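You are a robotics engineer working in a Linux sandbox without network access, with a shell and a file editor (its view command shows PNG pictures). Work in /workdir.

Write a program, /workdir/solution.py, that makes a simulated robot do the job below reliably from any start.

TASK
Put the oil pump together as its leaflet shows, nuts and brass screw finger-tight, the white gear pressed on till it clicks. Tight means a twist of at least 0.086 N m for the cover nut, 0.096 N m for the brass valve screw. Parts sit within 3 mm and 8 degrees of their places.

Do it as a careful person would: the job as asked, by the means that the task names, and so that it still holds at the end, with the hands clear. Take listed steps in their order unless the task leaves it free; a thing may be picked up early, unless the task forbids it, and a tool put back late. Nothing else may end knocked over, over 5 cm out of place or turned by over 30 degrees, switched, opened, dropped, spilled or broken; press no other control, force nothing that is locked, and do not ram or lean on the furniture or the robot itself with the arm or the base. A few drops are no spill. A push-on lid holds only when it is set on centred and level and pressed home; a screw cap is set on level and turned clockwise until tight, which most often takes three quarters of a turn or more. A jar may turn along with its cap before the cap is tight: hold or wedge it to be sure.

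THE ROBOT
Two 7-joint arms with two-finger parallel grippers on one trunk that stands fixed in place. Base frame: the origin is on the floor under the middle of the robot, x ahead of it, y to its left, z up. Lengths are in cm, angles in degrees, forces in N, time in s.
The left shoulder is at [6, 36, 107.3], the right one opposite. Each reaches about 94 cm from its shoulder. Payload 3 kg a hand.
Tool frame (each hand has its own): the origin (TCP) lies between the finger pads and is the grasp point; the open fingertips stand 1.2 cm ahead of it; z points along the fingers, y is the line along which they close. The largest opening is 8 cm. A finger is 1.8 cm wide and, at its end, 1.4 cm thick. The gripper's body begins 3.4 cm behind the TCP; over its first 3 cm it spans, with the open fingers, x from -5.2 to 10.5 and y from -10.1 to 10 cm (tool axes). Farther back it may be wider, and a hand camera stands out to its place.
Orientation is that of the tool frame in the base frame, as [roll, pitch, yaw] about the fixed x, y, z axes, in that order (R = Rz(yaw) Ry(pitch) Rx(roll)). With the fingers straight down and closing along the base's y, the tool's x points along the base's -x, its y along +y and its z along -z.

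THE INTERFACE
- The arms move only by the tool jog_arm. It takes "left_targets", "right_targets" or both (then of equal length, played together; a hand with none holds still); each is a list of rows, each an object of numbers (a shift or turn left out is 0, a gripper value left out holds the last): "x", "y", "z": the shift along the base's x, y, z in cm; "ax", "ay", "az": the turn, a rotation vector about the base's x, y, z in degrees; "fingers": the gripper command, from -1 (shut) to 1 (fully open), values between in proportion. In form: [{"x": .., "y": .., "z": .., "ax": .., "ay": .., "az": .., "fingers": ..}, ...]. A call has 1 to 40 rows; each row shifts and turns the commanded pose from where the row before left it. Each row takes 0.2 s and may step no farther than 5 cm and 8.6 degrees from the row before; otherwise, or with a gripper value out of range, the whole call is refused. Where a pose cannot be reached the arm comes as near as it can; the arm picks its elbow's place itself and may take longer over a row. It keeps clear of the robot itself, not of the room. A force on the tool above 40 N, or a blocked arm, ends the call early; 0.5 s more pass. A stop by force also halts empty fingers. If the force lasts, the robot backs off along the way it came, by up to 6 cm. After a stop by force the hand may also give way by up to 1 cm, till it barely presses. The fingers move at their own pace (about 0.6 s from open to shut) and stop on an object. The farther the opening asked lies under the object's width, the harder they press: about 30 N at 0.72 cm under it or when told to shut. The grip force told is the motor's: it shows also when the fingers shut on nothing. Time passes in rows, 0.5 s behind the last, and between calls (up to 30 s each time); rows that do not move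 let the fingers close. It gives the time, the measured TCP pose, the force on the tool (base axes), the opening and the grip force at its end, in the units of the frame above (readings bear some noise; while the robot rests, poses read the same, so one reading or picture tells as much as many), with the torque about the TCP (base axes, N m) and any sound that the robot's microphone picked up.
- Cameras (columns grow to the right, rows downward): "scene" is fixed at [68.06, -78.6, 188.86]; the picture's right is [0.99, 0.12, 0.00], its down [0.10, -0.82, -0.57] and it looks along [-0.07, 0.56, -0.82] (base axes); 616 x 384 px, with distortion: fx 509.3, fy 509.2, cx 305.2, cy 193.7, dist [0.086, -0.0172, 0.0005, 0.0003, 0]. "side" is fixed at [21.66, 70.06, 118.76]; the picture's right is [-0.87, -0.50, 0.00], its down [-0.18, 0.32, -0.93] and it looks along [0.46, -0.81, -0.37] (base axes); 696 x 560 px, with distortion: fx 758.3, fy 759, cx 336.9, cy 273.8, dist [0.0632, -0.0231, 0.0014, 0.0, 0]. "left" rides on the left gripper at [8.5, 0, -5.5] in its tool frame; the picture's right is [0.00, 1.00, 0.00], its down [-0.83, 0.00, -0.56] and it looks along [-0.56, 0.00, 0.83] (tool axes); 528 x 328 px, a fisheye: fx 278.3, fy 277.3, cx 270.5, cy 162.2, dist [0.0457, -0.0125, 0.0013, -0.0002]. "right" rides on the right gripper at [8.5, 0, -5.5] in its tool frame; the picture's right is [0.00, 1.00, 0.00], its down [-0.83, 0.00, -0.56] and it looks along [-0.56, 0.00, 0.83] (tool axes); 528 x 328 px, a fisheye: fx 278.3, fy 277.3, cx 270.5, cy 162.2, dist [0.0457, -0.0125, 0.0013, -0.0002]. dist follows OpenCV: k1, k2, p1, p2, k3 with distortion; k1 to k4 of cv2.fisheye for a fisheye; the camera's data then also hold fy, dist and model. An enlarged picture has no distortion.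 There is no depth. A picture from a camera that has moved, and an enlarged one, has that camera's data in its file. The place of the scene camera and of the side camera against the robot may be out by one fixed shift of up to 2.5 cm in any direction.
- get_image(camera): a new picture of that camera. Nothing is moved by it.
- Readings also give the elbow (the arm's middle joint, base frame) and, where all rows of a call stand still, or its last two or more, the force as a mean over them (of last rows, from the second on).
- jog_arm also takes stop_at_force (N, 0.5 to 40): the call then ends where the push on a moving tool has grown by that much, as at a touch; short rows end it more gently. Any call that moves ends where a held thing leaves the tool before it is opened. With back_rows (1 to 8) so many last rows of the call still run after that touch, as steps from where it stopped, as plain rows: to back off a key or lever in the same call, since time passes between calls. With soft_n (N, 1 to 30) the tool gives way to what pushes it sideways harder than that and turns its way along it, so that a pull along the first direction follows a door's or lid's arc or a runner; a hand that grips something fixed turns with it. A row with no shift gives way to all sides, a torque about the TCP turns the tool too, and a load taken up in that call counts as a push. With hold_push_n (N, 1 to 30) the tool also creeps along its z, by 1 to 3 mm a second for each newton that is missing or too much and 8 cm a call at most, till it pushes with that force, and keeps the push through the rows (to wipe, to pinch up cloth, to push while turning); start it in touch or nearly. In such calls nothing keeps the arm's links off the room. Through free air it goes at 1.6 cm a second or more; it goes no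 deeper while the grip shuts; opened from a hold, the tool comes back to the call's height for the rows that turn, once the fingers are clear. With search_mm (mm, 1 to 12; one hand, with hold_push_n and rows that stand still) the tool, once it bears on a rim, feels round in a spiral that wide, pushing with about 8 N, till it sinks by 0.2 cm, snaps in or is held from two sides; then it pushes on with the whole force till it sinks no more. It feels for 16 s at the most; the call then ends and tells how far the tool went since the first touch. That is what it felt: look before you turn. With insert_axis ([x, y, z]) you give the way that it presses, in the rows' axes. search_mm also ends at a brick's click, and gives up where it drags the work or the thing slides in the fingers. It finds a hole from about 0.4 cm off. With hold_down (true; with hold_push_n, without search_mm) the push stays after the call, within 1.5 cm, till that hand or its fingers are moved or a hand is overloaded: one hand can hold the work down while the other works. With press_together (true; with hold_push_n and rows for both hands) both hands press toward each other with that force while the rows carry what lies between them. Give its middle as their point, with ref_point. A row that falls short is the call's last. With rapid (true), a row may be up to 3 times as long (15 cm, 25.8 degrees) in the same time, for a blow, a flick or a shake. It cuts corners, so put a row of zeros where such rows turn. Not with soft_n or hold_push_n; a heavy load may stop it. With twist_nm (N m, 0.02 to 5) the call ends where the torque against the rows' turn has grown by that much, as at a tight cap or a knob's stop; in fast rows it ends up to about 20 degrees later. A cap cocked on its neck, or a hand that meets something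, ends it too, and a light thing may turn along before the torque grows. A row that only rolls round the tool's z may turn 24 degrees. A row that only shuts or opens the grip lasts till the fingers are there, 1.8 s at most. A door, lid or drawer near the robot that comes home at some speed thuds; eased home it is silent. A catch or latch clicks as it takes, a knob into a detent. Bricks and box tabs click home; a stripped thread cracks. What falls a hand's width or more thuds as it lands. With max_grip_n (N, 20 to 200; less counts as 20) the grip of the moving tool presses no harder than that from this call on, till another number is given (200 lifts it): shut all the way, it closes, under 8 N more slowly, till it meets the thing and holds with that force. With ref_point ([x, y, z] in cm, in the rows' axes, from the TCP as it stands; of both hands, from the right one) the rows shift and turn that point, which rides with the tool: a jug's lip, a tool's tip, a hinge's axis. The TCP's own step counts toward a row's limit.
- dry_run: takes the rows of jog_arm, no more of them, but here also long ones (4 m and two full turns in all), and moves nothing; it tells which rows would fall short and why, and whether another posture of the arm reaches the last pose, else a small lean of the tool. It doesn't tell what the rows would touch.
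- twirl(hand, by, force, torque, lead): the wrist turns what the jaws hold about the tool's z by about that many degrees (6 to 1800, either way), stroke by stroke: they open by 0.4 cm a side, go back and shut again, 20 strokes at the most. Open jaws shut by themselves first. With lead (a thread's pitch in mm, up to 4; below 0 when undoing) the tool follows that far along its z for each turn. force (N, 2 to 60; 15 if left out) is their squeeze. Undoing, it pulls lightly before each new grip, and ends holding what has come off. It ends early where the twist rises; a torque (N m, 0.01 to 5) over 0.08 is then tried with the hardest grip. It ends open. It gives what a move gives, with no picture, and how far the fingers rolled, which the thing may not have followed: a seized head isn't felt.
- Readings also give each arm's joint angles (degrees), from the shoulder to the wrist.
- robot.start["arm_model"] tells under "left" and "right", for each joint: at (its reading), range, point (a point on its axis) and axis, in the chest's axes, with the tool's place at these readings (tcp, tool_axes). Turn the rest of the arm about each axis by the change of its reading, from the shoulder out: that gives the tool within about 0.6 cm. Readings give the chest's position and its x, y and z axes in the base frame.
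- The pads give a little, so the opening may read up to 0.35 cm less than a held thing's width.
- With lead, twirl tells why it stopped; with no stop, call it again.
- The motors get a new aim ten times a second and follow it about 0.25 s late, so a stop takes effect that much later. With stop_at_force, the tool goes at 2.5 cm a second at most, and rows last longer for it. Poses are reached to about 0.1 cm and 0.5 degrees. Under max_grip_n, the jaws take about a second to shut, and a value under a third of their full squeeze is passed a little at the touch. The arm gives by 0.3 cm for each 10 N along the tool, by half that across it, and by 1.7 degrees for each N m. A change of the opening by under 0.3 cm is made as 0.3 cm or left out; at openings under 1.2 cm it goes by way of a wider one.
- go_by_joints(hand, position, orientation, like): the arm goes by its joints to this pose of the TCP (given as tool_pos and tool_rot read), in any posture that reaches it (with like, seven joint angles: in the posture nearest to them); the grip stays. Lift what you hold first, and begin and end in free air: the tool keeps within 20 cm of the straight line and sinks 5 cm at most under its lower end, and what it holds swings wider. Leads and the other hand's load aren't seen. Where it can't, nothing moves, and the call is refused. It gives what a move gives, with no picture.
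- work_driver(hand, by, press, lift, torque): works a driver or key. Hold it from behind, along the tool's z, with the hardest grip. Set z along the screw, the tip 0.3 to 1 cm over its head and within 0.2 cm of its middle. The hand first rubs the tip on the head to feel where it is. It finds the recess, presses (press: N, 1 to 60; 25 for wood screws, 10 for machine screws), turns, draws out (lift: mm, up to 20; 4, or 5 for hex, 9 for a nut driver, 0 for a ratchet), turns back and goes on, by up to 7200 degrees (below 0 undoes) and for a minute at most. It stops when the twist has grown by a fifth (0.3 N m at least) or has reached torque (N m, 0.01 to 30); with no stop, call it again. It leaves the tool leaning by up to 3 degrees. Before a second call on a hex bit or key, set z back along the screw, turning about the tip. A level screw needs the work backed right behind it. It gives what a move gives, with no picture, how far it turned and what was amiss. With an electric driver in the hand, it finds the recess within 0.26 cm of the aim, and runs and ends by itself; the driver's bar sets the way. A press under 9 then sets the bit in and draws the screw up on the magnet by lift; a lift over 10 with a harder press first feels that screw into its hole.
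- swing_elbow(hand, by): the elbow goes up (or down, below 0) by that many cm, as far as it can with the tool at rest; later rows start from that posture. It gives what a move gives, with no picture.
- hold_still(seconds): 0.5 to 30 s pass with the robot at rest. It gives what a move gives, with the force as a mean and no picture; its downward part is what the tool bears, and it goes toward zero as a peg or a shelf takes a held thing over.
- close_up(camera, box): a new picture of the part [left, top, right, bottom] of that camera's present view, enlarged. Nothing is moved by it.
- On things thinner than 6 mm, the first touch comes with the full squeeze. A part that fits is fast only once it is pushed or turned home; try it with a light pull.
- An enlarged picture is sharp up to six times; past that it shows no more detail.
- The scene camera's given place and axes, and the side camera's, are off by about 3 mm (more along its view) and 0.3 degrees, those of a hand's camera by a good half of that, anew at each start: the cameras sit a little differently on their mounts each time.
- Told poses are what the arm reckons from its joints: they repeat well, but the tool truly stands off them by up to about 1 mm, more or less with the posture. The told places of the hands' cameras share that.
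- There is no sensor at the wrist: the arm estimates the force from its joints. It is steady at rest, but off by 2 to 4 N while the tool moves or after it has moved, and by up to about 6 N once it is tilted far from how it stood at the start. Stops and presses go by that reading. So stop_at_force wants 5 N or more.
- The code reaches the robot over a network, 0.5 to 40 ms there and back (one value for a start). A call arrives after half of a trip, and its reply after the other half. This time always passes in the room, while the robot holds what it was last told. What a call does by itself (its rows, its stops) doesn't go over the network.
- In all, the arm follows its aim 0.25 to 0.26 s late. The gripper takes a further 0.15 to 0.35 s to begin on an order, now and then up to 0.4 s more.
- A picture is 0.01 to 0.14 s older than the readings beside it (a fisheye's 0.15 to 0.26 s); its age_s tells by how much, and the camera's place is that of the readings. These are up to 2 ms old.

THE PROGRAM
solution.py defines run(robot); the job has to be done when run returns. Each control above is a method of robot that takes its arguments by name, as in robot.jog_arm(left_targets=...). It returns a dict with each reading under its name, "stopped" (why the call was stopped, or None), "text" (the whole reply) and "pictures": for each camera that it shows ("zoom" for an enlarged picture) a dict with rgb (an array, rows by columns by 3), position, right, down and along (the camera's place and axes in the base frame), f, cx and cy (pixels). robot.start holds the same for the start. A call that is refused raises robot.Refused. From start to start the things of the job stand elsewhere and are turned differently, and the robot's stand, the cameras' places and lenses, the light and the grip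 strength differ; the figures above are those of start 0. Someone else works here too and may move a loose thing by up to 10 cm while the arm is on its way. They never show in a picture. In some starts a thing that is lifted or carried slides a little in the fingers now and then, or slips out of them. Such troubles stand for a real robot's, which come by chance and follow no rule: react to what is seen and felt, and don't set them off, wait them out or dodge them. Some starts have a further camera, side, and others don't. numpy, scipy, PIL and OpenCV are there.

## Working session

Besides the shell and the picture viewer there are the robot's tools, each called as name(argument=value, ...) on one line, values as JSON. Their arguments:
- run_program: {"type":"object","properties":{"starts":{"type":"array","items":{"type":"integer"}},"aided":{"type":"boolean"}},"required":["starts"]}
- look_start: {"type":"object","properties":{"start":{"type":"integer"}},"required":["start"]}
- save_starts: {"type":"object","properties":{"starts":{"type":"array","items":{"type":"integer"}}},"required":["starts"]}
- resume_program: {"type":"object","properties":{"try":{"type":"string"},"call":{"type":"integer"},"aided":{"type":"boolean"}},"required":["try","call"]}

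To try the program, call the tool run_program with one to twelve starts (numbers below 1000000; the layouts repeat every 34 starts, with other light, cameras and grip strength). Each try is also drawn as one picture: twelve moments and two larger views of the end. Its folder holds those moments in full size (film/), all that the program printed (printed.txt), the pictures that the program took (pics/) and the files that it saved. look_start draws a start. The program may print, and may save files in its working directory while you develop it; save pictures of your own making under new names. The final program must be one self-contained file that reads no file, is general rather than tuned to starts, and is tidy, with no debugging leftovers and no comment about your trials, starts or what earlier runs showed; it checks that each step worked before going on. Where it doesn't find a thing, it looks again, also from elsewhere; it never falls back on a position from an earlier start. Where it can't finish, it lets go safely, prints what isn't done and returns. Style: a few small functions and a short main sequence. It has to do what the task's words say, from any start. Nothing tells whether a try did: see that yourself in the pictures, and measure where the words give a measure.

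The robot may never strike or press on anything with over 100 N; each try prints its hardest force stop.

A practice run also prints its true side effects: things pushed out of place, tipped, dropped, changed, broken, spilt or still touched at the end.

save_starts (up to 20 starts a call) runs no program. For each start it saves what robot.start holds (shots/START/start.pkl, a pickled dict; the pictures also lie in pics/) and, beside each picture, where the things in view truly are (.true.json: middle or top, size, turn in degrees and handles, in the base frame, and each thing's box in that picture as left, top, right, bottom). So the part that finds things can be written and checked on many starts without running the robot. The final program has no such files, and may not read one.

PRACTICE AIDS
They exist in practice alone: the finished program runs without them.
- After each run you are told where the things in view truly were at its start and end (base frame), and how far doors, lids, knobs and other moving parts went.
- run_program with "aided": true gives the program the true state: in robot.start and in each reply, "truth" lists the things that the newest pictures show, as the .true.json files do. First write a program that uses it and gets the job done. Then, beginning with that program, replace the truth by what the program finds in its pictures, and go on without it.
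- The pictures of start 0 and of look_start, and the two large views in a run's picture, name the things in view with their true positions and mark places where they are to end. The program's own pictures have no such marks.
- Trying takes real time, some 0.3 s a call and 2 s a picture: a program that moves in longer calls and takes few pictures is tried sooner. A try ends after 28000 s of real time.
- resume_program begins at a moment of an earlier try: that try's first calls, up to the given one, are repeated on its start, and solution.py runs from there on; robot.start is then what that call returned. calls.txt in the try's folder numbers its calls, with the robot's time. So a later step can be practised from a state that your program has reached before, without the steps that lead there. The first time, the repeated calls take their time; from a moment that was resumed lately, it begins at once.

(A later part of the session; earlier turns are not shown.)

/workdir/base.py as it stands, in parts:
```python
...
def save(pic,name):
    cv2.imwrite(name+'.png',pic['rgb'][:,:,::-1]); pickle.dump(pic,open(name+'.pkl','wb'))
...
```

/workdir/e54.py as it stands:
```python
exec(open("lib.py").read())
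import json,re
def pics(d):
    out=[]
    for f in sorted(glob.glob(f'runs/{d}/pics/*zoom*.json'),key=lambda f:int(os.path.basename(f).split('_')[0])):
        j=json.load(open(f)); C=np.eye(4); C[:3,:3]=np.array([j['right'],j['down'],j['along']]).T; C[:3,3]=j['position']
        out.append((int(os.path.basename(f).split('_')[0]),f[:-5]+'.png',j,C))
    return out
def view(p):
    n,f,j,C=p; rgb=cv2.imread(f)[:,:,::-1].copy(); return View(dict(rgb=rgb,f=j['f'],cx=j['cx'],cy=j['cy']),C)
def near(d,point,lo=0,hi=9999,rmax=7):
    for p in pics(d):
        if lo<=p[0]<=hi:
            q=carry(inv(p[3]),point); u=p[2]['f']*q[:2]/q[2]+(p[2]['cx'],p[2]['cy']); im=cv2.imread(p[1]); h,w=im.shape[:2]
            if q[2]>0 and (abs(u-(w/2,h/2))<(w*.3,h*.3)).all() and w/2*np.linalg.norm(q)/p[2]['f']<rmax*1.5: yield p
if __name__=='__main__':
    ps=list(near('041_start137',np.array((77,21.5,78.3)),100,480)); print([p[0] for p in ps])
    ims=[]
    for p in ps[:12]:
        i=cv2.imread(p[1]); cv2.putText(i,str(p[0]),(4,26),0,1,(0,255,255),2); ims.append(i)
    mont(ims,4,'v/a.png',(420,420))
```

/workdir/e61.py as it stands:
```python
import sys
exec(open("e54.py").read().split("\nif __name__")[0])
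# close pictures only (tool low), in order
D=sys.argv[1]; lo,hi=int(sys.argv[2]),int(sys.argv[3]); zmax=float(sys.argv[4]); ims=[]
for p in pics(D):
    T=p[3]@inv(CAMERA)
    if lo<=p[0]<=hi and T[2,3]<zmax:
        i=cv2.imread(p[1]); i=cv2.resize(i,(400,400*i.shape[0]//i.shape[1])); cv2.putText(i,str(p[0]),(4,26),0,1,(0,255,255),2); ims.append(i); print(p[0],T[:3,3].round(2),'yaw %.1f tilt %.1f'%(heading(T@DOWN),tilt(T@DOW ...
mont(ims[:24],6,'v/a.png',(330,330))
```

```bash
cd /workdir && python3 e61.py 044_start234 330 720 88 | awk '{printf "%s | ",$0} NR%2==0{print ""}'; cp v/a.png v/b.png; python3 e61.py 044_start197 325 420 95 | head -5;  python3 -c "
import cv2,numpy as np
a=cv2.imread('v/b.png');b=cv2.imread('v/a.png')[:330];cv2.imwrite('v/a.png',np.vstack([a,b]))"
```

```text
335 [77.06  0.65 86.46] yaw 19.8 tilt 10.0 | 337 [77.09  0.72 84.07] yaw 18.0 tilt 10.2 | 
351 [77.07  0.79 82.45] yaw 10.1 tilt 10.3 | 364 [77.08  0.83 82.29] yaw 9.9 tilt 9.5 | 
377 [77.09  0.83 82.33] yaw 10.1 tilt 10.3 | 390 [77.06  0.95 82.27] yaw 10.1 tilt 10.3 | 
403 [76.96  0.98 82.06] yaw 10.0 tilt 10.2 | 416 [76.95  0.93 81.97] yaw 9.7 tilt 10.1 | 
424 [76.85  1.04 81.81] yaw 10.3 tilt 10.5 | 434 [76.94  1.08 81.81] yaw 9.9 tilt 10.3 | 
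442 [76.76  1.04 81.73] yaw 10.0 tilt 10.0 | 451 [76.96  1.19 81.75] yaw -29.2 tilt 9.8 | 
459 [76.8   1.06 84.74] yaw 4.5 tilt 10.3 | 464 [ 65.18 -14.81  79.5 ] yaw 10.6 tilt 30.6 | 
467 [ 65.32 -14.8   79.52] yaw 10.8 tilt 30.4 | 470 [ 65.35 -14.79  75.54] yaw 10.8 tilt 30.3 | 
480 [ 77.4  -19.14  80.92] yaw 7.3 tilt 29.7 | 484 [ 77.3  -19.29  76.8 ] yaw 7.8 tilt 30.2 | 
488 [83.76  0.71 86.48] yaw 27.5 tilt 30.4 | 490 [83.88  0.64 84.49] yaw 27.6 tilt 27.6 | 
492 [83.81  0.72 83.41] yaw 27.1 tilt 27.6 | 503 [83.88  0.97 86.56] yaw -3.4 tilt 35.0 | 
505 [84.01  0.93 84.09] yaw -2.2 tilt 35.4 | 519 [84.03  0.87 82.71] yaw 4.0 tilt 35.3 | 
533 [83.97  0.79 82.66] yaw 3.9 tilt 35.1 | 547 [84.13  0.75 82.38] yaw 3.6 tilt 35.2 | 
562 [84.05  0.72 82.42] yaw 3.6 tilt 35.4 | 574 [84.08  0.68 82.17] yaw 3.9 tilt 35.4 | 
587 [84.36  0.75 81.98] yaw 3.9 tilt 35.1 | 601 [84.38  0.64 85.95] yaw 1.8 tilt 35.3 | 
603 [84.32  0.85 83.53] yaw -0.3 tilt 34.8 | 604 [84.31  0.84 83.53] yaw -0.3 tilt 34.8 | 
622 [84.27  0.76 85.94] yaw 2.8 tilt 34.7 | 624 [84.32  0.78 83.5 ] yaw 0.1 tilt 35.1 | 
633 [84.25  0.78 81.91] yaw 4.0 tilt 35.0 | 639 [84.29  0.77 82.01] yaw 3.9 tilt 35.1 | 
644 [84.24  0.73 81.97] yaw 3.2 tilt 35.3 | 654 [84.29  0.79 81.98] yaw 4.4 tilt 34.8 | 
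660 [84.27  0.76 81.86] yaw 3.8 tilt 34.8 | 669 [84.27  0.9  81.92] yaw 4.2 tilt 35.3 | 
674 [84.33  0.68 81.89] yaw 3.5 tilt 35.1 | 678 [84.2   0.61 82.01] yaw 16.8 tilt 35.3 | 
684 [84.34  0.71 84.87] yaw -9.9 tilt 34.8 | 688 [ 70.01 -24.22  80.65] yaw -0.7 tilt 15.0 | 
691 [ 70.12 -24.27  76.79] yaw -0.2 tilt 14.5 | 696 [80.42  0.65 87.74] yaw 16.7 tilt 15.5 | 
698 [80.52  0.68 85.94] yaw 16.7 tilt 14.7 | 700 [80.45  0.7  84.83] yaw 17.2 tilt 14.7 | 
717 [80.57  0.79 85.71] yaw 16.7 tilt 15.4 | 327 [71.86 -9.6  81.61] yaw 20.1 tilt 0.0
335 [71.94 -9.62 81.62] yaw 20.3 tilt 0.0
342 [71.89 -9.66 81.61] yaw -19.5 tilt 0.0
347 [71.89 -9.73 84.61] yaw -26.9 tilt 0.3
351 [ 89.42 -37.5   79.67] yaw 29.4 tilt 30.1
```

View /workdir/v/a.png

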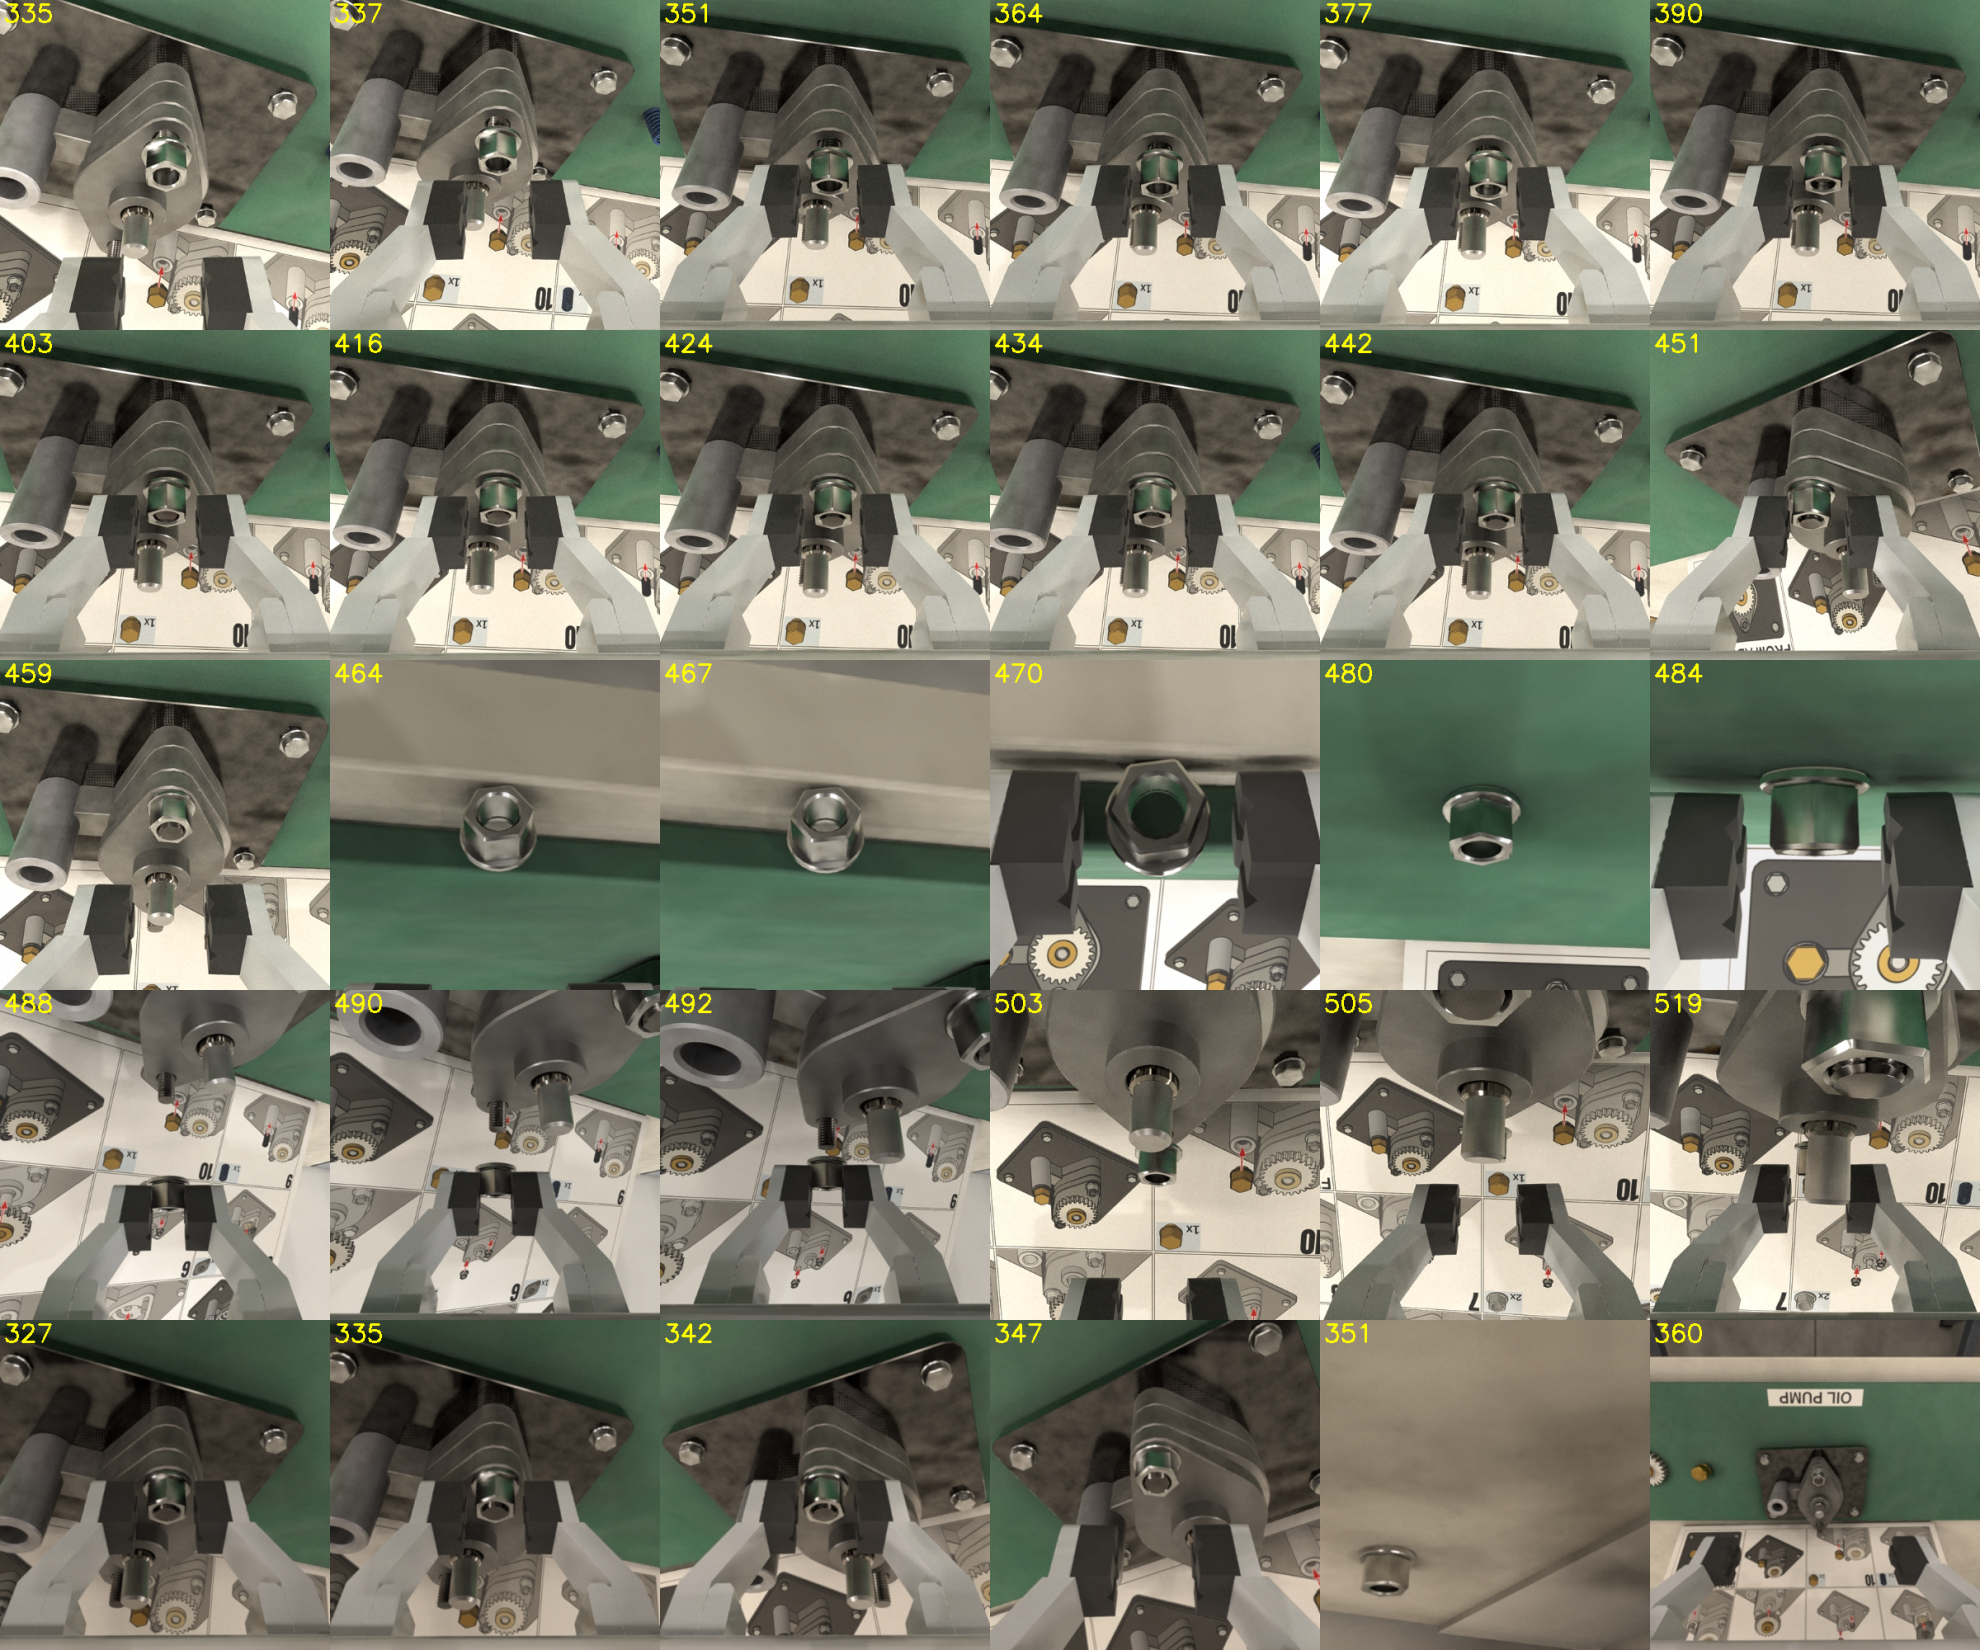

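```bash
cd /workdir; md5sum solution.py clean_v3.txt; wc -l solution.py; grep -n "open(\|pickle\|imwrite\|truth\|TODO\|debug" solution.py; ls -d tries/* 2>/dev/null | tail -3; ls
```

```text
040c354174b69bc98c37791a2a182f55  solution.py
040c354174b69bc98c37791a2a182f55  clean_v3.txt
1574 solution.py
ba.py
base.py
build.py
clean_v1.txt
clean_v2.txt
clean_v3.txt
core.py
dev.py
e1.py
e10.py
e11.py
e12.py
e13.py
e14.py
e15.py
e16.py
e17.py
e18.py
e19.py
e2.py
e20.py
e21.py
e22.py
e23.py
e24.py
e25.py
e26.py
e27.py
e28.py
e29.py
e3.py
e30.py
e31.py
e32.py
e33.py
e34.py
e35.py
e36.py
e37.py
e38.py
e39.py
e4.py
e40.py
e41.py
e42.py
e43.py
e44.py
e45.py
e46.py
e47.py
e48.py
e49.py
e5.py
e50.py
e51.py
e52.py
e53.py
e54.py
e55.py
e56.py
e57.py
e58.py
e59.py
e6.py
e60.py
e61.py
e62.py
e63.py
e64.py
e7.py
e8.py
e9.py
ed.py
fin.sh
fit1.py
fit2.py
fit3.py
fit4.py
lay.py
lg.sh
lib.py
log.txt
m.py
mk.sh
mont.py
mounts0.pkl
moves.txt
mv.sh
o1
o2
pics
r1.pkl
r2.pkl
rs.sh
runs
shots
showstarts.py
showstarts2.py
sm.sh
solution.py
src
src_old1
src_old2
src_old3
src_old4
src_old5
src_old6
src_old7
src_old8
st.sh
start0
starts.txt
v
```

run_program(starts=[157,158,159,160,161,162,163,164], aided=false)

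```text
start 157: the program ran to its end; ended at 1564 s after 938 calls; force stops 0; side effects: none; picture: runs/045_start157/film.png
truly, at the start (base frame, cm): outer rotor middle [64.1, -8.5, 75.9], turned 146.0 degrees; inner rotor middle [74.7, -22.7, 75.9], turned 3.0 degrees; pump shaft middle [77.0, 16.5, 78.3], turned -90.0 degrees; pump cover middle [64.0, -30.9, 76.0], turned -177.0 degrees; relief plunger middle [83.6, 21.1, 74.9], turned -167.0 degrees; blue relief spring middle [71.8, 15.8, 76.1], turned -157.0 degrees; cover nut middle [70.8, -38.5, 75.7], turned 28.0 degrees; cover nut middle [79.0, -36.4, 75.7], turned -69.0 degrees; white drive gear middle [73.0, -29.4, 75.9], turned -36.0 degrees; brass valve screw middle [78.7, 9.2, 76.1], turned 125.0 degrees; oil pump body middle [75.7, -10.0, 78.2], turned -90.0 degrees; oil pump leaflet middle [93.9, -8.1, 87.3], turned -90.0 degrees
truly, at the end (base frame, cm): outer rotor middle [75.7, -9.2, 78.5], turned 123.0 degrees; inner rotor middle [75.7, -9.5, 78.5], turned 86.0 degrees; pump shaft middle [75.6, -9.5, 79.5], turned -97.0 degrees; pump cover middle [75.6, -9.5, 80.0], turned -94.0 degrees; relief plunger middle [75.3, -14.4, 77.5], turned 147.0 degrees; blue relief spring middle [75.3, -14.4, 79.3], turned -130.0 degrees; cover nut middle [79.2, -9.7, 80.6], turned -21.0 degrees; cover nut middle [72.0, -9.2, 80.6], turned -77.0 degrees; white drive gear middle [75.6, -9.5, 81.9], turned -44.0 degrees; brass valve screw middle [75.3, -14.4, 81.4], turned -175.0 degrees; bucket tappet middle [48.7, -67.5, 75.1], turned -90.0 degrees; bucket tappet middle [54.5, -67.5, 75.1], turned -90.0 degrees; red exhaust camshaft middle [61.8, -71.5, 77.4], turned -90.0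 degrees
inner rotor: the right hand was stopped: stopped in row 5 (right hand): the held thing left the tool; the commanded pose is now the measured one
cover: the right hand was stopped: stopped in row 5 (right hand): the held thing left the tool; the commanded pose is now the measured one
relief plunger: the left hand was stopped: stopped in row 5 (left hand): the held thing left the tool; the commanded pose is now the measured one
The oil pump is assembled.

start 158: the program ran to its end; ended at 1209 s after 658 calls; force stops 0; side effects: none; picture: runs/045_start158/film.png
truly, at the start (base frame, cm): outer rotor middle [84.7, 21.6, 74.7], turned -72.0 degrees; inner rotor middle [69.2, 12.8, 75.9], turned 151.0 degrees; pump shaft middle [77.0, 21.5, 78.3], turned -90.0 degrees; pump cover middle [73.0, -30.1, 76.0], turned -32.0 degrees; relief plunger middle [75.9, 13.4, 76.1], turned 141.0 degrees; blue relief spring middle [66.7, 17.5, 76.1], turned 108.0 degrees; cover nut middle [72.9, -18.0, 75.7], turned 134.0 degrees; cover nut middle [85.9, -30.8, 74.5], turned -160.0 degrees; white drive gear middle [66.4, -17.5, 75.9], turned 30.0 degrees; brass valve screw middle [72.0, 21.3, 76.1], turned 94.0 degrees; oil pump body middle [75.7, -5.0, 78.2], turned -90.0 degrees
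truly, at the end (base frame, cm): outer rotor middle [75.8, -4.0, 78.5], turned -92.0 degrees; inner rotor middle [75.8, -4.2, 78.5], turned 89.0 degrees; pump shaft middle [75.8, -4.2, 79.5], turned -90.0 degrees; pump cover middle [75.8, -4.2, 80.0], turned -91.0 degrees; relief plunger middle [75.7, -9.2, 77.5], turned 103.0 degrees; blue relief spring middle [75.7, -9.2, 79.3], turned 136.0 degrees; cover nut middle [72.2, -4.2, 80.6], turned 115.0 degrees; cover nut middle [79.4, -4.3, 80.6], turned 176.0 degrees; white drive gear middle [75.8, -4.2, 81.9], turned 35.0 degrees; brass valve screw middle [75.7, -9.2, 81.4], turned 79.0 degrees; bucket tappet middle [48.7, -62.5, 75.1], turned -90.0 degrees; bucket tappet middle [54.5, -62.5, 75.1], turned -90.0 degrees; red exhaust camshaft middle [61.8, -66.5, 77.4], turned -90.0 degrees; blue inlet camshaft middle [70.2, -66.5, 77.4], turned -90.0 degrees; camshaft rest middle [66.0, -67.3, 75.5], turned -90.0 degrees
The oil pump is assembled.

start 159: the program ran to its end; ended at 1235 s after 662 calls; force stops 0; side effects: none; picture: runs/045_start159/film.png
truly, at the start (base frame, cm): outer rotor middle [80.4, 16.1, 74.7], turned 163.0 degrees; inner rotor middle [55.7, -4.9, 75.1], turned -103.0 degrees; pump shaft middle [72.0, 16.5, 78.3], turned -90.0 degrees; pump cover middle [64.8, -32.5, 76.0], turned 139.0 degrees; relief plunger middle [62.8, 22.4, 74.9], turned -25.0 degrees; blue relief spring middle [55.8, 7.2, 74.9], turned 139.0 degrees; cover nut middle [71.6, -23.8, 75.7], turned -170.0 degrees; cover nut middle [75.2, -33.9, 75.7], turned 3.0 degrees; white drive gear middle [61.7, -44.5, 74.7], turned -62.0 degrees; brass valve screw middle [67.8, 1.2, 76.1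], turned 139.0 degrees; oil pump body middle [70.7, -10.0, 78.2], turned -90.0 degrees
truly, at the end (base frame, cm): outer rotor middle [70.7, -9.2, 78.5], turned 125.0 degrees; inner rotor middle [70.7, -9.4, 78.5], turned -91.0 degrees; pump shaft middle [70.7, -9.5, 79.5], turned -91.0 degrees; pump cover middle [70.7, -9.5, 80.0], turned 90.0 degrees; relief plunger middle [70.7, -14.5, 77.5], turned -143.0 degrees; blue relief spring middle [70.7, -14.5, 79.3], turned 89.0 degrees; cover nut middle [67.1, -9.5, 80.6], turned -134.0 degrees; cover nut middle [74.3, -9.6, 80.6], turned -13.0 degrees; white drive gear middle [70.7, -9.5, 81.9], turned -120.0 degrees; brass valve screw middle [70.6, -14.5, 81.4], turned 129.0 degrees; bucket tappet middle [43.7, -67.5, 75.1], turned -90.0 degrees; bucket tappet middle [49.5, -67.5, 75.1], turned -90.0 degrees; red exhaust camshaft middle [56.8, -71.5, 77.4], turned -90.0 degrees; blue inlet camshaft middle [65.2, -71.5, 77.4], turned -90.0 degrees; camshaft rest middle [61.0, -72.3, 75.5], turned -90.0 degrees
The oil pump is assembled.

start 160: the program ran to its end; ended at 1622 s after 886 calls; force stops 0; side effects: none; picture: runs/045_start160/film.png
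truly, at the start (base frame, cm): outer rotor middle [60.8, 11.1, 75.9], turned -114.0 degrees; inner rotor middle [56.0, -3.7, 75.9], turned 166.0 degrees; pump shaft middle [67.0, 21.5, 78.3], turned -90.0 degrees; pump cover middle [62.7, -18.1, 76.0], turned -105.0 degrees; relief plunger middle [72.6, 27.1, 74.6], turned 163.0 degrees; blue relief spring middle [56.5, 16.8, 76.1], turned -67.0 degrees; cover nut middle [68.5, -27.8, 75.7], turned 103.0 degrees; cover nut middle [50.8, -16.5, 74.5], turned 6.0 degrees; white drive gear middle [55.9, -38.5, 75.3], turned -175.0 degrees; brass valve screw middle [69.9, 8.5, 76.1], turned 13.0 degrees; oil pump body middle [65.7, -5.0, 78.2], turned -90.0 degrees; oil pump leaflet middle [83.1, -5.0, 87.3], turned -90.0 degrees
truly, at the end (base frame, cm): outer rotor middle [65.7, -4.0, 78.5], turned -92.0 degrees; inner rotor middle [65.7, -4.2, 78.5], turned 177.0 degrees; pump shaft middle [65.7, -4.2, 79.5], turned -92.0 degrees; pump cover middle [65.7, -4.2, 80.0], turned -91.0 degrees; relief plunger middle [65.6, -9.2, 77.5], turned 73.0 degrees; blue relief spring middle [65.6, -9.3, 79.3], turned -117.0 degrees; cover nut middle [62.1, -4.2, 80.6], turned 101.0 degrees; cover nut middle [69.3, -4.3, 80.6], turned -8.0 degrees; white drive gear middle [65.7, -4.2, 81.9], turned -91.0 degrees; brass valve screw middle [65.7, -9.3, 81.4], turned -50.0 degrees; bucket tappet middle [44.5, -62.5, 75.1], turned -90.0 degrees; bucket tappet middle [38.7, -62.5, 75.1], turned -90.0 degrees; red exhaust camshaft middle [51.8, -66.5, 77.4], turned -90.0 degrees; blue inlet camshaft middle [60.2, -66.5, 77.4], turned -90.0 degrees; camshaft rest middle [56.0, -67.3, 75.5], turned -90.0 degrees
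shaft: the shaft does not go in
The oil pump is assembled.

start 161: the program ran to its end; ended at 1406 s after 826 calls; force stops 0; side effects: none; picture: runs/045_start161/film.png
truly, at the start (base frame, cm): outer rotor middle [56.1, 18.8, 75.9], turned -179.0 degrees; inner rotor middle [63.0, 8.1, 75.9], turned -69.0 degrees; pump shaft middle [67.0, 16.5, 78.3], turned -90.0 degrees; pump cover middle [58.1, -27.4, 76.0], turned 108.0 degrees; relief plunger middle [56.7, 10.7, 76.1], turned -35.0 degrees; blue relief spring middle [62.6, 4.0, 76.1], turned -172.0 degrees; cover nut middle [68.6, 3.5, 75.7], turned -105.0 degrees; cover nut middle [55.8, -13.3, 75.7], turned -42.0 degrees; white drive gear middle [63.9, -43.5, 74.7], turned -155.0 degrees; brass valve screw middle [74.7, 22.7, 74.9], turned 84.0 degrees; oil pump body middle [65.7, -10.0, 78.2], turned -90.0 degrees; oil pump leaflet middle [83.5, -8.4, 87.3], turned -90.0 degrees
truly, at the end (base frame, cm): outer rotor middle [65.6, -9.4, 78.5], turned -163.0 degrees; inner rotor middle [65.7, -9.6, 78.5], turned -90.0 degrees; pump shaft middle [65.7, -9.6, 79.5], turned -90.0 degrees; pump cover middle [65.7, -9.6, 80.0], turned 90.0 degrees; relief plunger middle [65.7, -14.6, 77.5], turned -86.0 degrees; blue relief spring middle [65.6, -14.5, 79.3], turned 141.0 degrees; cover nut middle [69.3, -9.6, 80.6], turned -138.0 degrees; cover nut middle [62.1, -9.6, 80.6], turned -68.0 degrees; white drive gear middle [65.7, -9.6, 81.9], turned 125.0 degrees; brass valve screw middle [65.6, -14.6, 81.4], turned -50.0 degrees; bucket tappet middle [44.5, -67.5, 75.1], turned -90.0 degrees; bucket tappet middle [38.7, -67.5, 75.1], turned -90.0 degrees; red exhaust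 camshaft middle [51.8, -71.5, 77.4], turned -90.0 degrees; blue inlet camshaft middle [60.2, -71.5, 77.4], turned -90.0 degrees; camshaft rest middle [56.0, -72.3, 75.5], turned -90.0 degrees
inner rotor: the right hand was stopped: stopped in row 5 (right hand): the held thing left the tool; the commanded pose is now the measured one
cover nut: the cover nut is not where it was
The oil pump is assembled.

start 162: the program ran to its end; ended at 1306 s after 669 calls; force stops 0; side effects: none; picture: runs/045_start162/film.png
truly, at the start (base frame, cm): outer rotor middle [71.1, 16.9, 75.9], turned -173.0 degrees; inner rotor middle [65.4, 4.7, 75.9], turned -174.0 degrees; pump shaft middle [77.0, 21.5, 78.3], turned -90.0 degrees; pump cover middle [74.3, -26.0, 76.0], turned 28.0 degrees; relief plunger middle [76.1, 7.7, 76.1], turned 16.0 degrees; blue relief spring middle [67.5, 24.5, 76.1], turned -119.0 degrees; cover nut middle [63.2, -25.6, 75.7], turned 32.0 degrees; cover nut middle [67.3, -41.6, 74.5], turned 165.0 degrees; white drive gear middle [64.2, -12.9, 75.9], turned 150.0 degrees; brass valve screw middle [71.8, 7.9, 76.1], turned 136.0 degrees; oil pump body middle [75.7, -5.0, 78.2], turned -90.0 degrees
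truly, at the end (base frame, cm): outer rotor middle [75.7, -4.0, 78.5], turned 120.0 degrees; inner rotor middle [75.7, -4.2, 78.5], turned -92.0 degrees; pump shaft middle [75.7, -4.2, 79.5], turned -92.0 degrees; pump cover middle [75.7, -4.2, 80.0], turned 88.0 degrees; relief plunger middle [75.5, -9.2, 77.5], turned -13.0 degrees; blue relief spring middle [75.5, -9.2, 79.3], turned -155.0 degrees; cover nut middle [72.1, -4.1, 80.6], turned 40.0 degrees; cover nut middle [79.3, -4.3, 80.6], turned 170.0 degrees; white drive gear middle [75.7, -4.2, 81.9], turned 148.0 degrees; brass valve screw middle [75.5, -9.2, 81.4], turned 139.0 degrees; bucket tappet middle [48.7, -62.5, 75.1], turned -90.0 degrees; bucket tappet middle [54.5, -62.5, 75.1], turned -90.0 degrees; red exhaust camshaft middle [61.8, -66.5, 77.4], turned -90.0 degrees; blue inlet camshaft middle [70.2, -66.5, 77.4], turned -90.0 degrees; camshaft rest middle [66.0, -67.3, 75.5], turned -90.0 degrees
The oil pump is assembled.

start 163: the program ran to its end; ended at 1300 s after 750 calls; force stops 0; side effects: none; picture: runs/045_start163/film.png
truly, at the start (base frame, cm): outer rotor middle [66.3, -15.3, 75.9], turned -177.0 degrees; inner rotor middle [76.9, 5.0, 75.9], turned 88.0 degrees; pump shaft middle [77.0, 16.5, 78.3], turned -90.0 degrees; pump cover middle [72.7, -44.1, 74.8], turned 122.0 degrees; relief plunger middle [67.9, 14.6, 76.1], turned 179.0 degrees; blue relief spring middle [71.7, 14.6, 76.1], turned 112.0 degrees; cover nut middle [78.2, 0.8, 75.7], turned 34.0 degrees; cover nut middle [90.1, -37.1, 74.5], turned -111.0 degrees; white drive gear middle [72.9, -32.8, 75.9], turned -158.0 degrees; brass valve screw middle [73.2, -25.2,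 76.1], turned -131.0 degrees; oil pump body middle [75.7, -10.0, 78.2], turned -90.0 degrees; oil pump leaflet middle [93.4, -11.2, 87.3], turned -89.0 degrees
truly, at the end (base frame, cm): outer rotor middle [75.6, -9.0, 78.5], turned -163.0 degrees; inner rotor middle [75.7, -9.2, 78.5], turned 89.0 degrees; pump shaft middle [75.6, -9.2, 79.5], turned -92.0 degrees; pump cover middle [75.7, -9.2, 80.0], turned 90.0 degrees; relief plunger middle [75.6, -14.2, 77.5], turned -147.0 degrees; blue relief spring middle [75.6, -14.2, 79.3], turned 141.0 degrees; cover nut middle [72.0, -9.1, 80.6], turned -5.0 degrees; cover nut middle [79.2, -9.3, 80.6], turned -127.0 degrees; white drive gear middle [75.6, -9.2, 81.9], turned -158.0 degrees; brass valve screw middle [75.5, -14.2, 81.4], turned -101.0 degrees; bucket tappet middle [48.7, -67.5, 75.1], turned -90.0 degrees; bucket tappet middle [54.5, -67.5, 75.1], turned -90.0 degrees; red exhaust camshaft middle [61.8, -71.5, 77.4], turned -90.0 degrees
cover nut: the cover nut is not where it was
The oil pump is assembled.

start 164: the program ran to its end; ended at 1209 s after 656 calls; force stops 0; side effects: none; picture: runs/045_start164/film.png
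truly, at the start (base frame, cm): outer rotor middle [80.5, 4.7, 75.9], turned 75.0 degrees; inner rotor middle [80.0, 11.4, 75.9], turned 26.0 degrees; pump shaft middle [82.0, 16.5, 78.3], turned -90.0 degrees; pump cover middle [81.7, -26.8, 76.0], turned -31.0 degrees; relief plunger middle [72.6, 6.0, 76.1], turned -93.0 degrees; blue relief spring middle [70.7, 1.6, 76.1], turned -4.0 degrees; cover nut middle [71.8, -9.5, 75.7], turned 73.0 degrees; cover nut middle [81.7, -36.8, 75.7], turned -81.0 degrees; white drive gear middle [73.0, -38.6, 75.9], turned 172.0 degrees; brass valve screw middle [69.5, -2.6, 76.1], turned -31.0 degrees
truly, at the end (base frame, cm): outer rotor middle [80.4, -8.7, 78.5], turned 127.0 degrees; inner rotor middle [80.4, -9.0, 78.5], turned -90.0 degrees; pump shaft middle [80.4, -9.0, 79.5], turned -92.0 degrees; pump cover middle [80.4, -8.9, 80.0], turned -89.0 degrees; relief plunger middle [80.5, -13.9, 77.5], turned -43.0 degrees; blue relief spring middle [80.5, -13.9, 79.3], turned -62.0 degrees; cover nut middle [76.8, -9.0, 80.6], turned 58.0 degrees; cover nut middle [84.0, -8.9, 80.6], turned -62.0 degrees; white drive gear middle [80.4, -9.0, 81.9], turned 174.0 degrees; brass valve screw middle [80.5, -14.0, 81.4], turned -49.0 degrees; bucket tappet middle [53.7, -67.5, 75.1], turned -90.0 degrees; bucket tappet middle [59.5, -67.5, 75.1], turned -90.0 degrees
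The oil pump is assembled.
```

```bash
cd /workdir; ls runs/045_start157; for s in 157 158 159 160 161 162 163 164; do echo "== $s"; cat runs/045_start$s/printed.txt | tail -8; grep -ci click runs/045_start$s/calls.txt; done; tail -5 runs/045_start158/calls.txt | cut -c1-300
```

```text
calls.txt
film
film.png
pics
printed.txt
solution.py
== 157
inner rotor: the right hand was stopped: stopped in row 5 (right hand): the held thing left the tool; the commanded pose is now the measured one
cover: the right hand was stopped: stopped in row 5 (right hand): the held thing left the tool; the commanded pose is now the measured one
relief plunger: the left hand was stopped: stopped in row 5 (left hand): the held thing left the tool; the commanded pose is now the measured one
The oil pump is assembled.
0
== 158
The oil pump is assembled.
0
== 159
The oil pump is assembled.
0
== 160
shaft: the shaft does not go in
The oil pump is assembled.
0
== 161
inner rotor: the right hand was stopped: stopped in row 5 (right hand): the held thing left the tool; the commanded pose is now the measured one
cover nut: the cover nut is not where it was
The oil pump is assembled.
0
== 162
The oil pump is assembled.
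0
== 163
cover nut: the cover nut is not where it was
The oil pump is assembled.
0
== 164
The oil pump is assembled.
0
654 1198.2 s jog_arm
655 1198.2 s close_up
656 1200.3 s hold_still
657 1202.4 s jog_arm
658 1208.6 s jog_arm
```

View /workdir/runs/045_start157/film.png

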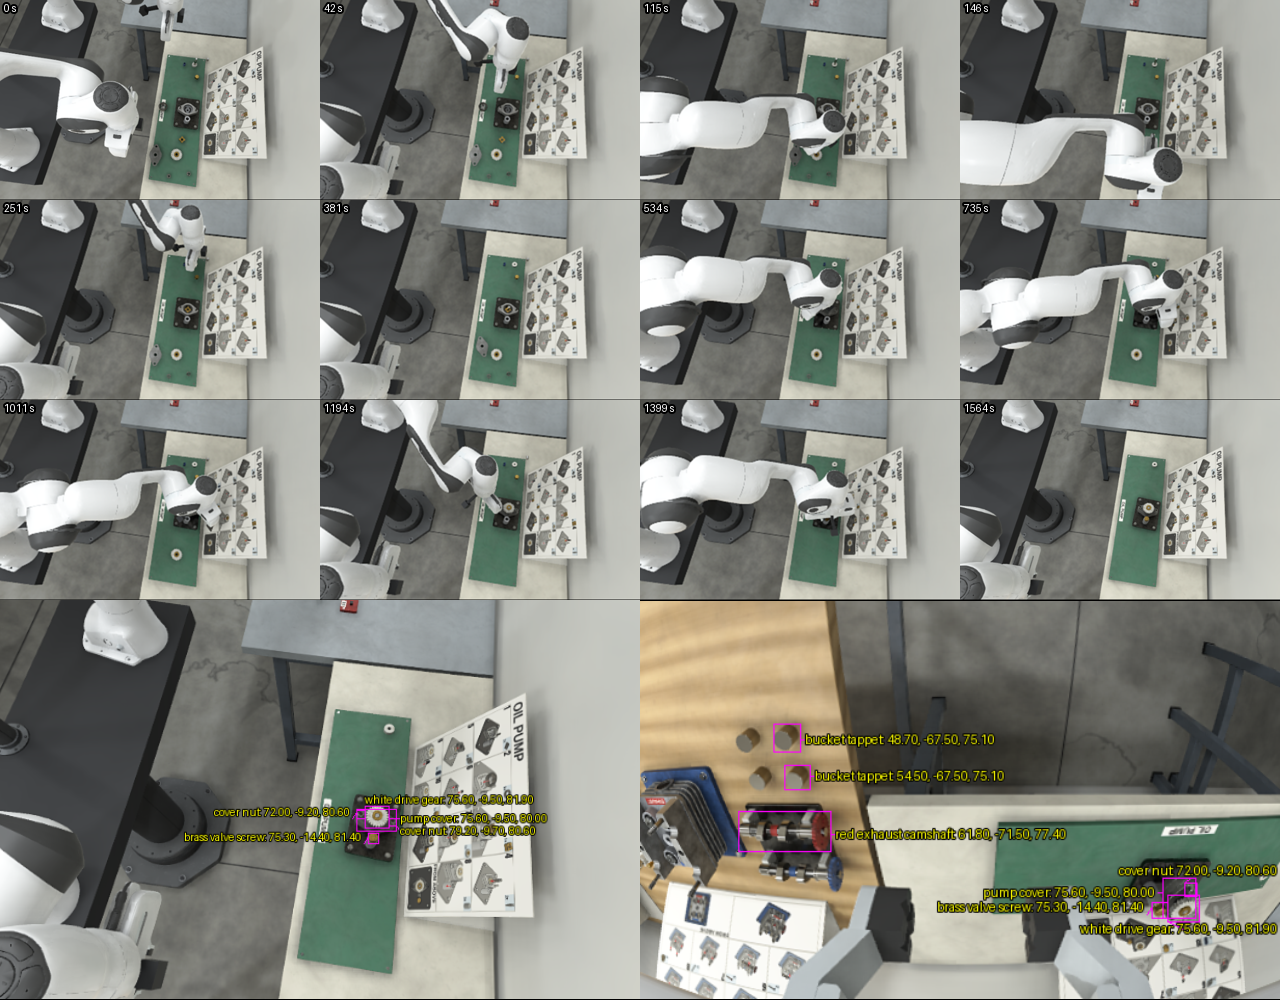

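```bash
cd /workdir; grep -n -i "click\|twist\|torque\|assembled" solution.py | cut -c1-170; sed -n '/^def run/,$p' solution.py; ls runs/045_start158/film | tail -4; md5sum solution.py runs/045_start164/solution.py runs/044_start172/solution.py
python3 - <<'E'
from PIL import Image, ImageDraw
W=Image.new('RGB',(1600,800))
for i,s in enumerate(range(157,165)):
    im=Image.open(f'runs/045_start{s}/film.png').crop((0,600,640,1000))
    im=im.crop((160,0,560,400)); ImageDraw.Draw(im).text((4,4),str(s),fill='red')
    W.paste(im,((i%4)*400,(i//4)*400))
W.save('v/ends045.png')
E
```

```text
4:by touch and seen to be on its seat. The gear is pressed on till it clicks; the nuts and the screw are turned till
464:    clicked: bool = False
480:            return self.clicked
1360:        """Pushes the part on, a little more each time, till it clicks."""
1364:            part.clicked = 'snap' in str(hand.reply.get('heard'))
1365:            if stopped or part.clicked:
1368:        if not part.clicked:
1369:            raise Trouble(f'the {part.name} does not click')
1382:        which takes a twist of about 0.14 N m."""
1574:    print('Not done: ' + ', '.join(part.name for part in undone) if undone else 'The oil pump is assembled.')
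def run(robot):
    fitter = Fitter(robot)
    undone = list(fitter.bench.parts)
    while undone and fitter.complete(undone[0]):
        undone.pop(0)
    fitter.withdraw()
    print('Not done: ' + ', '.join(part.name for part in undone) if undone else 'The oil pump is assembled.')
08_738s.png
09_912s.png
10_1070s.png
11_1209s.png
040c354174b69bc98c37791a2a182f55  solution.py
040c354174b69bc98c37791a2a182f55  runs/045_start164/solution.py
040c354174b69bc98c37791a2a182f55  runs/044_start172/solution.py
```

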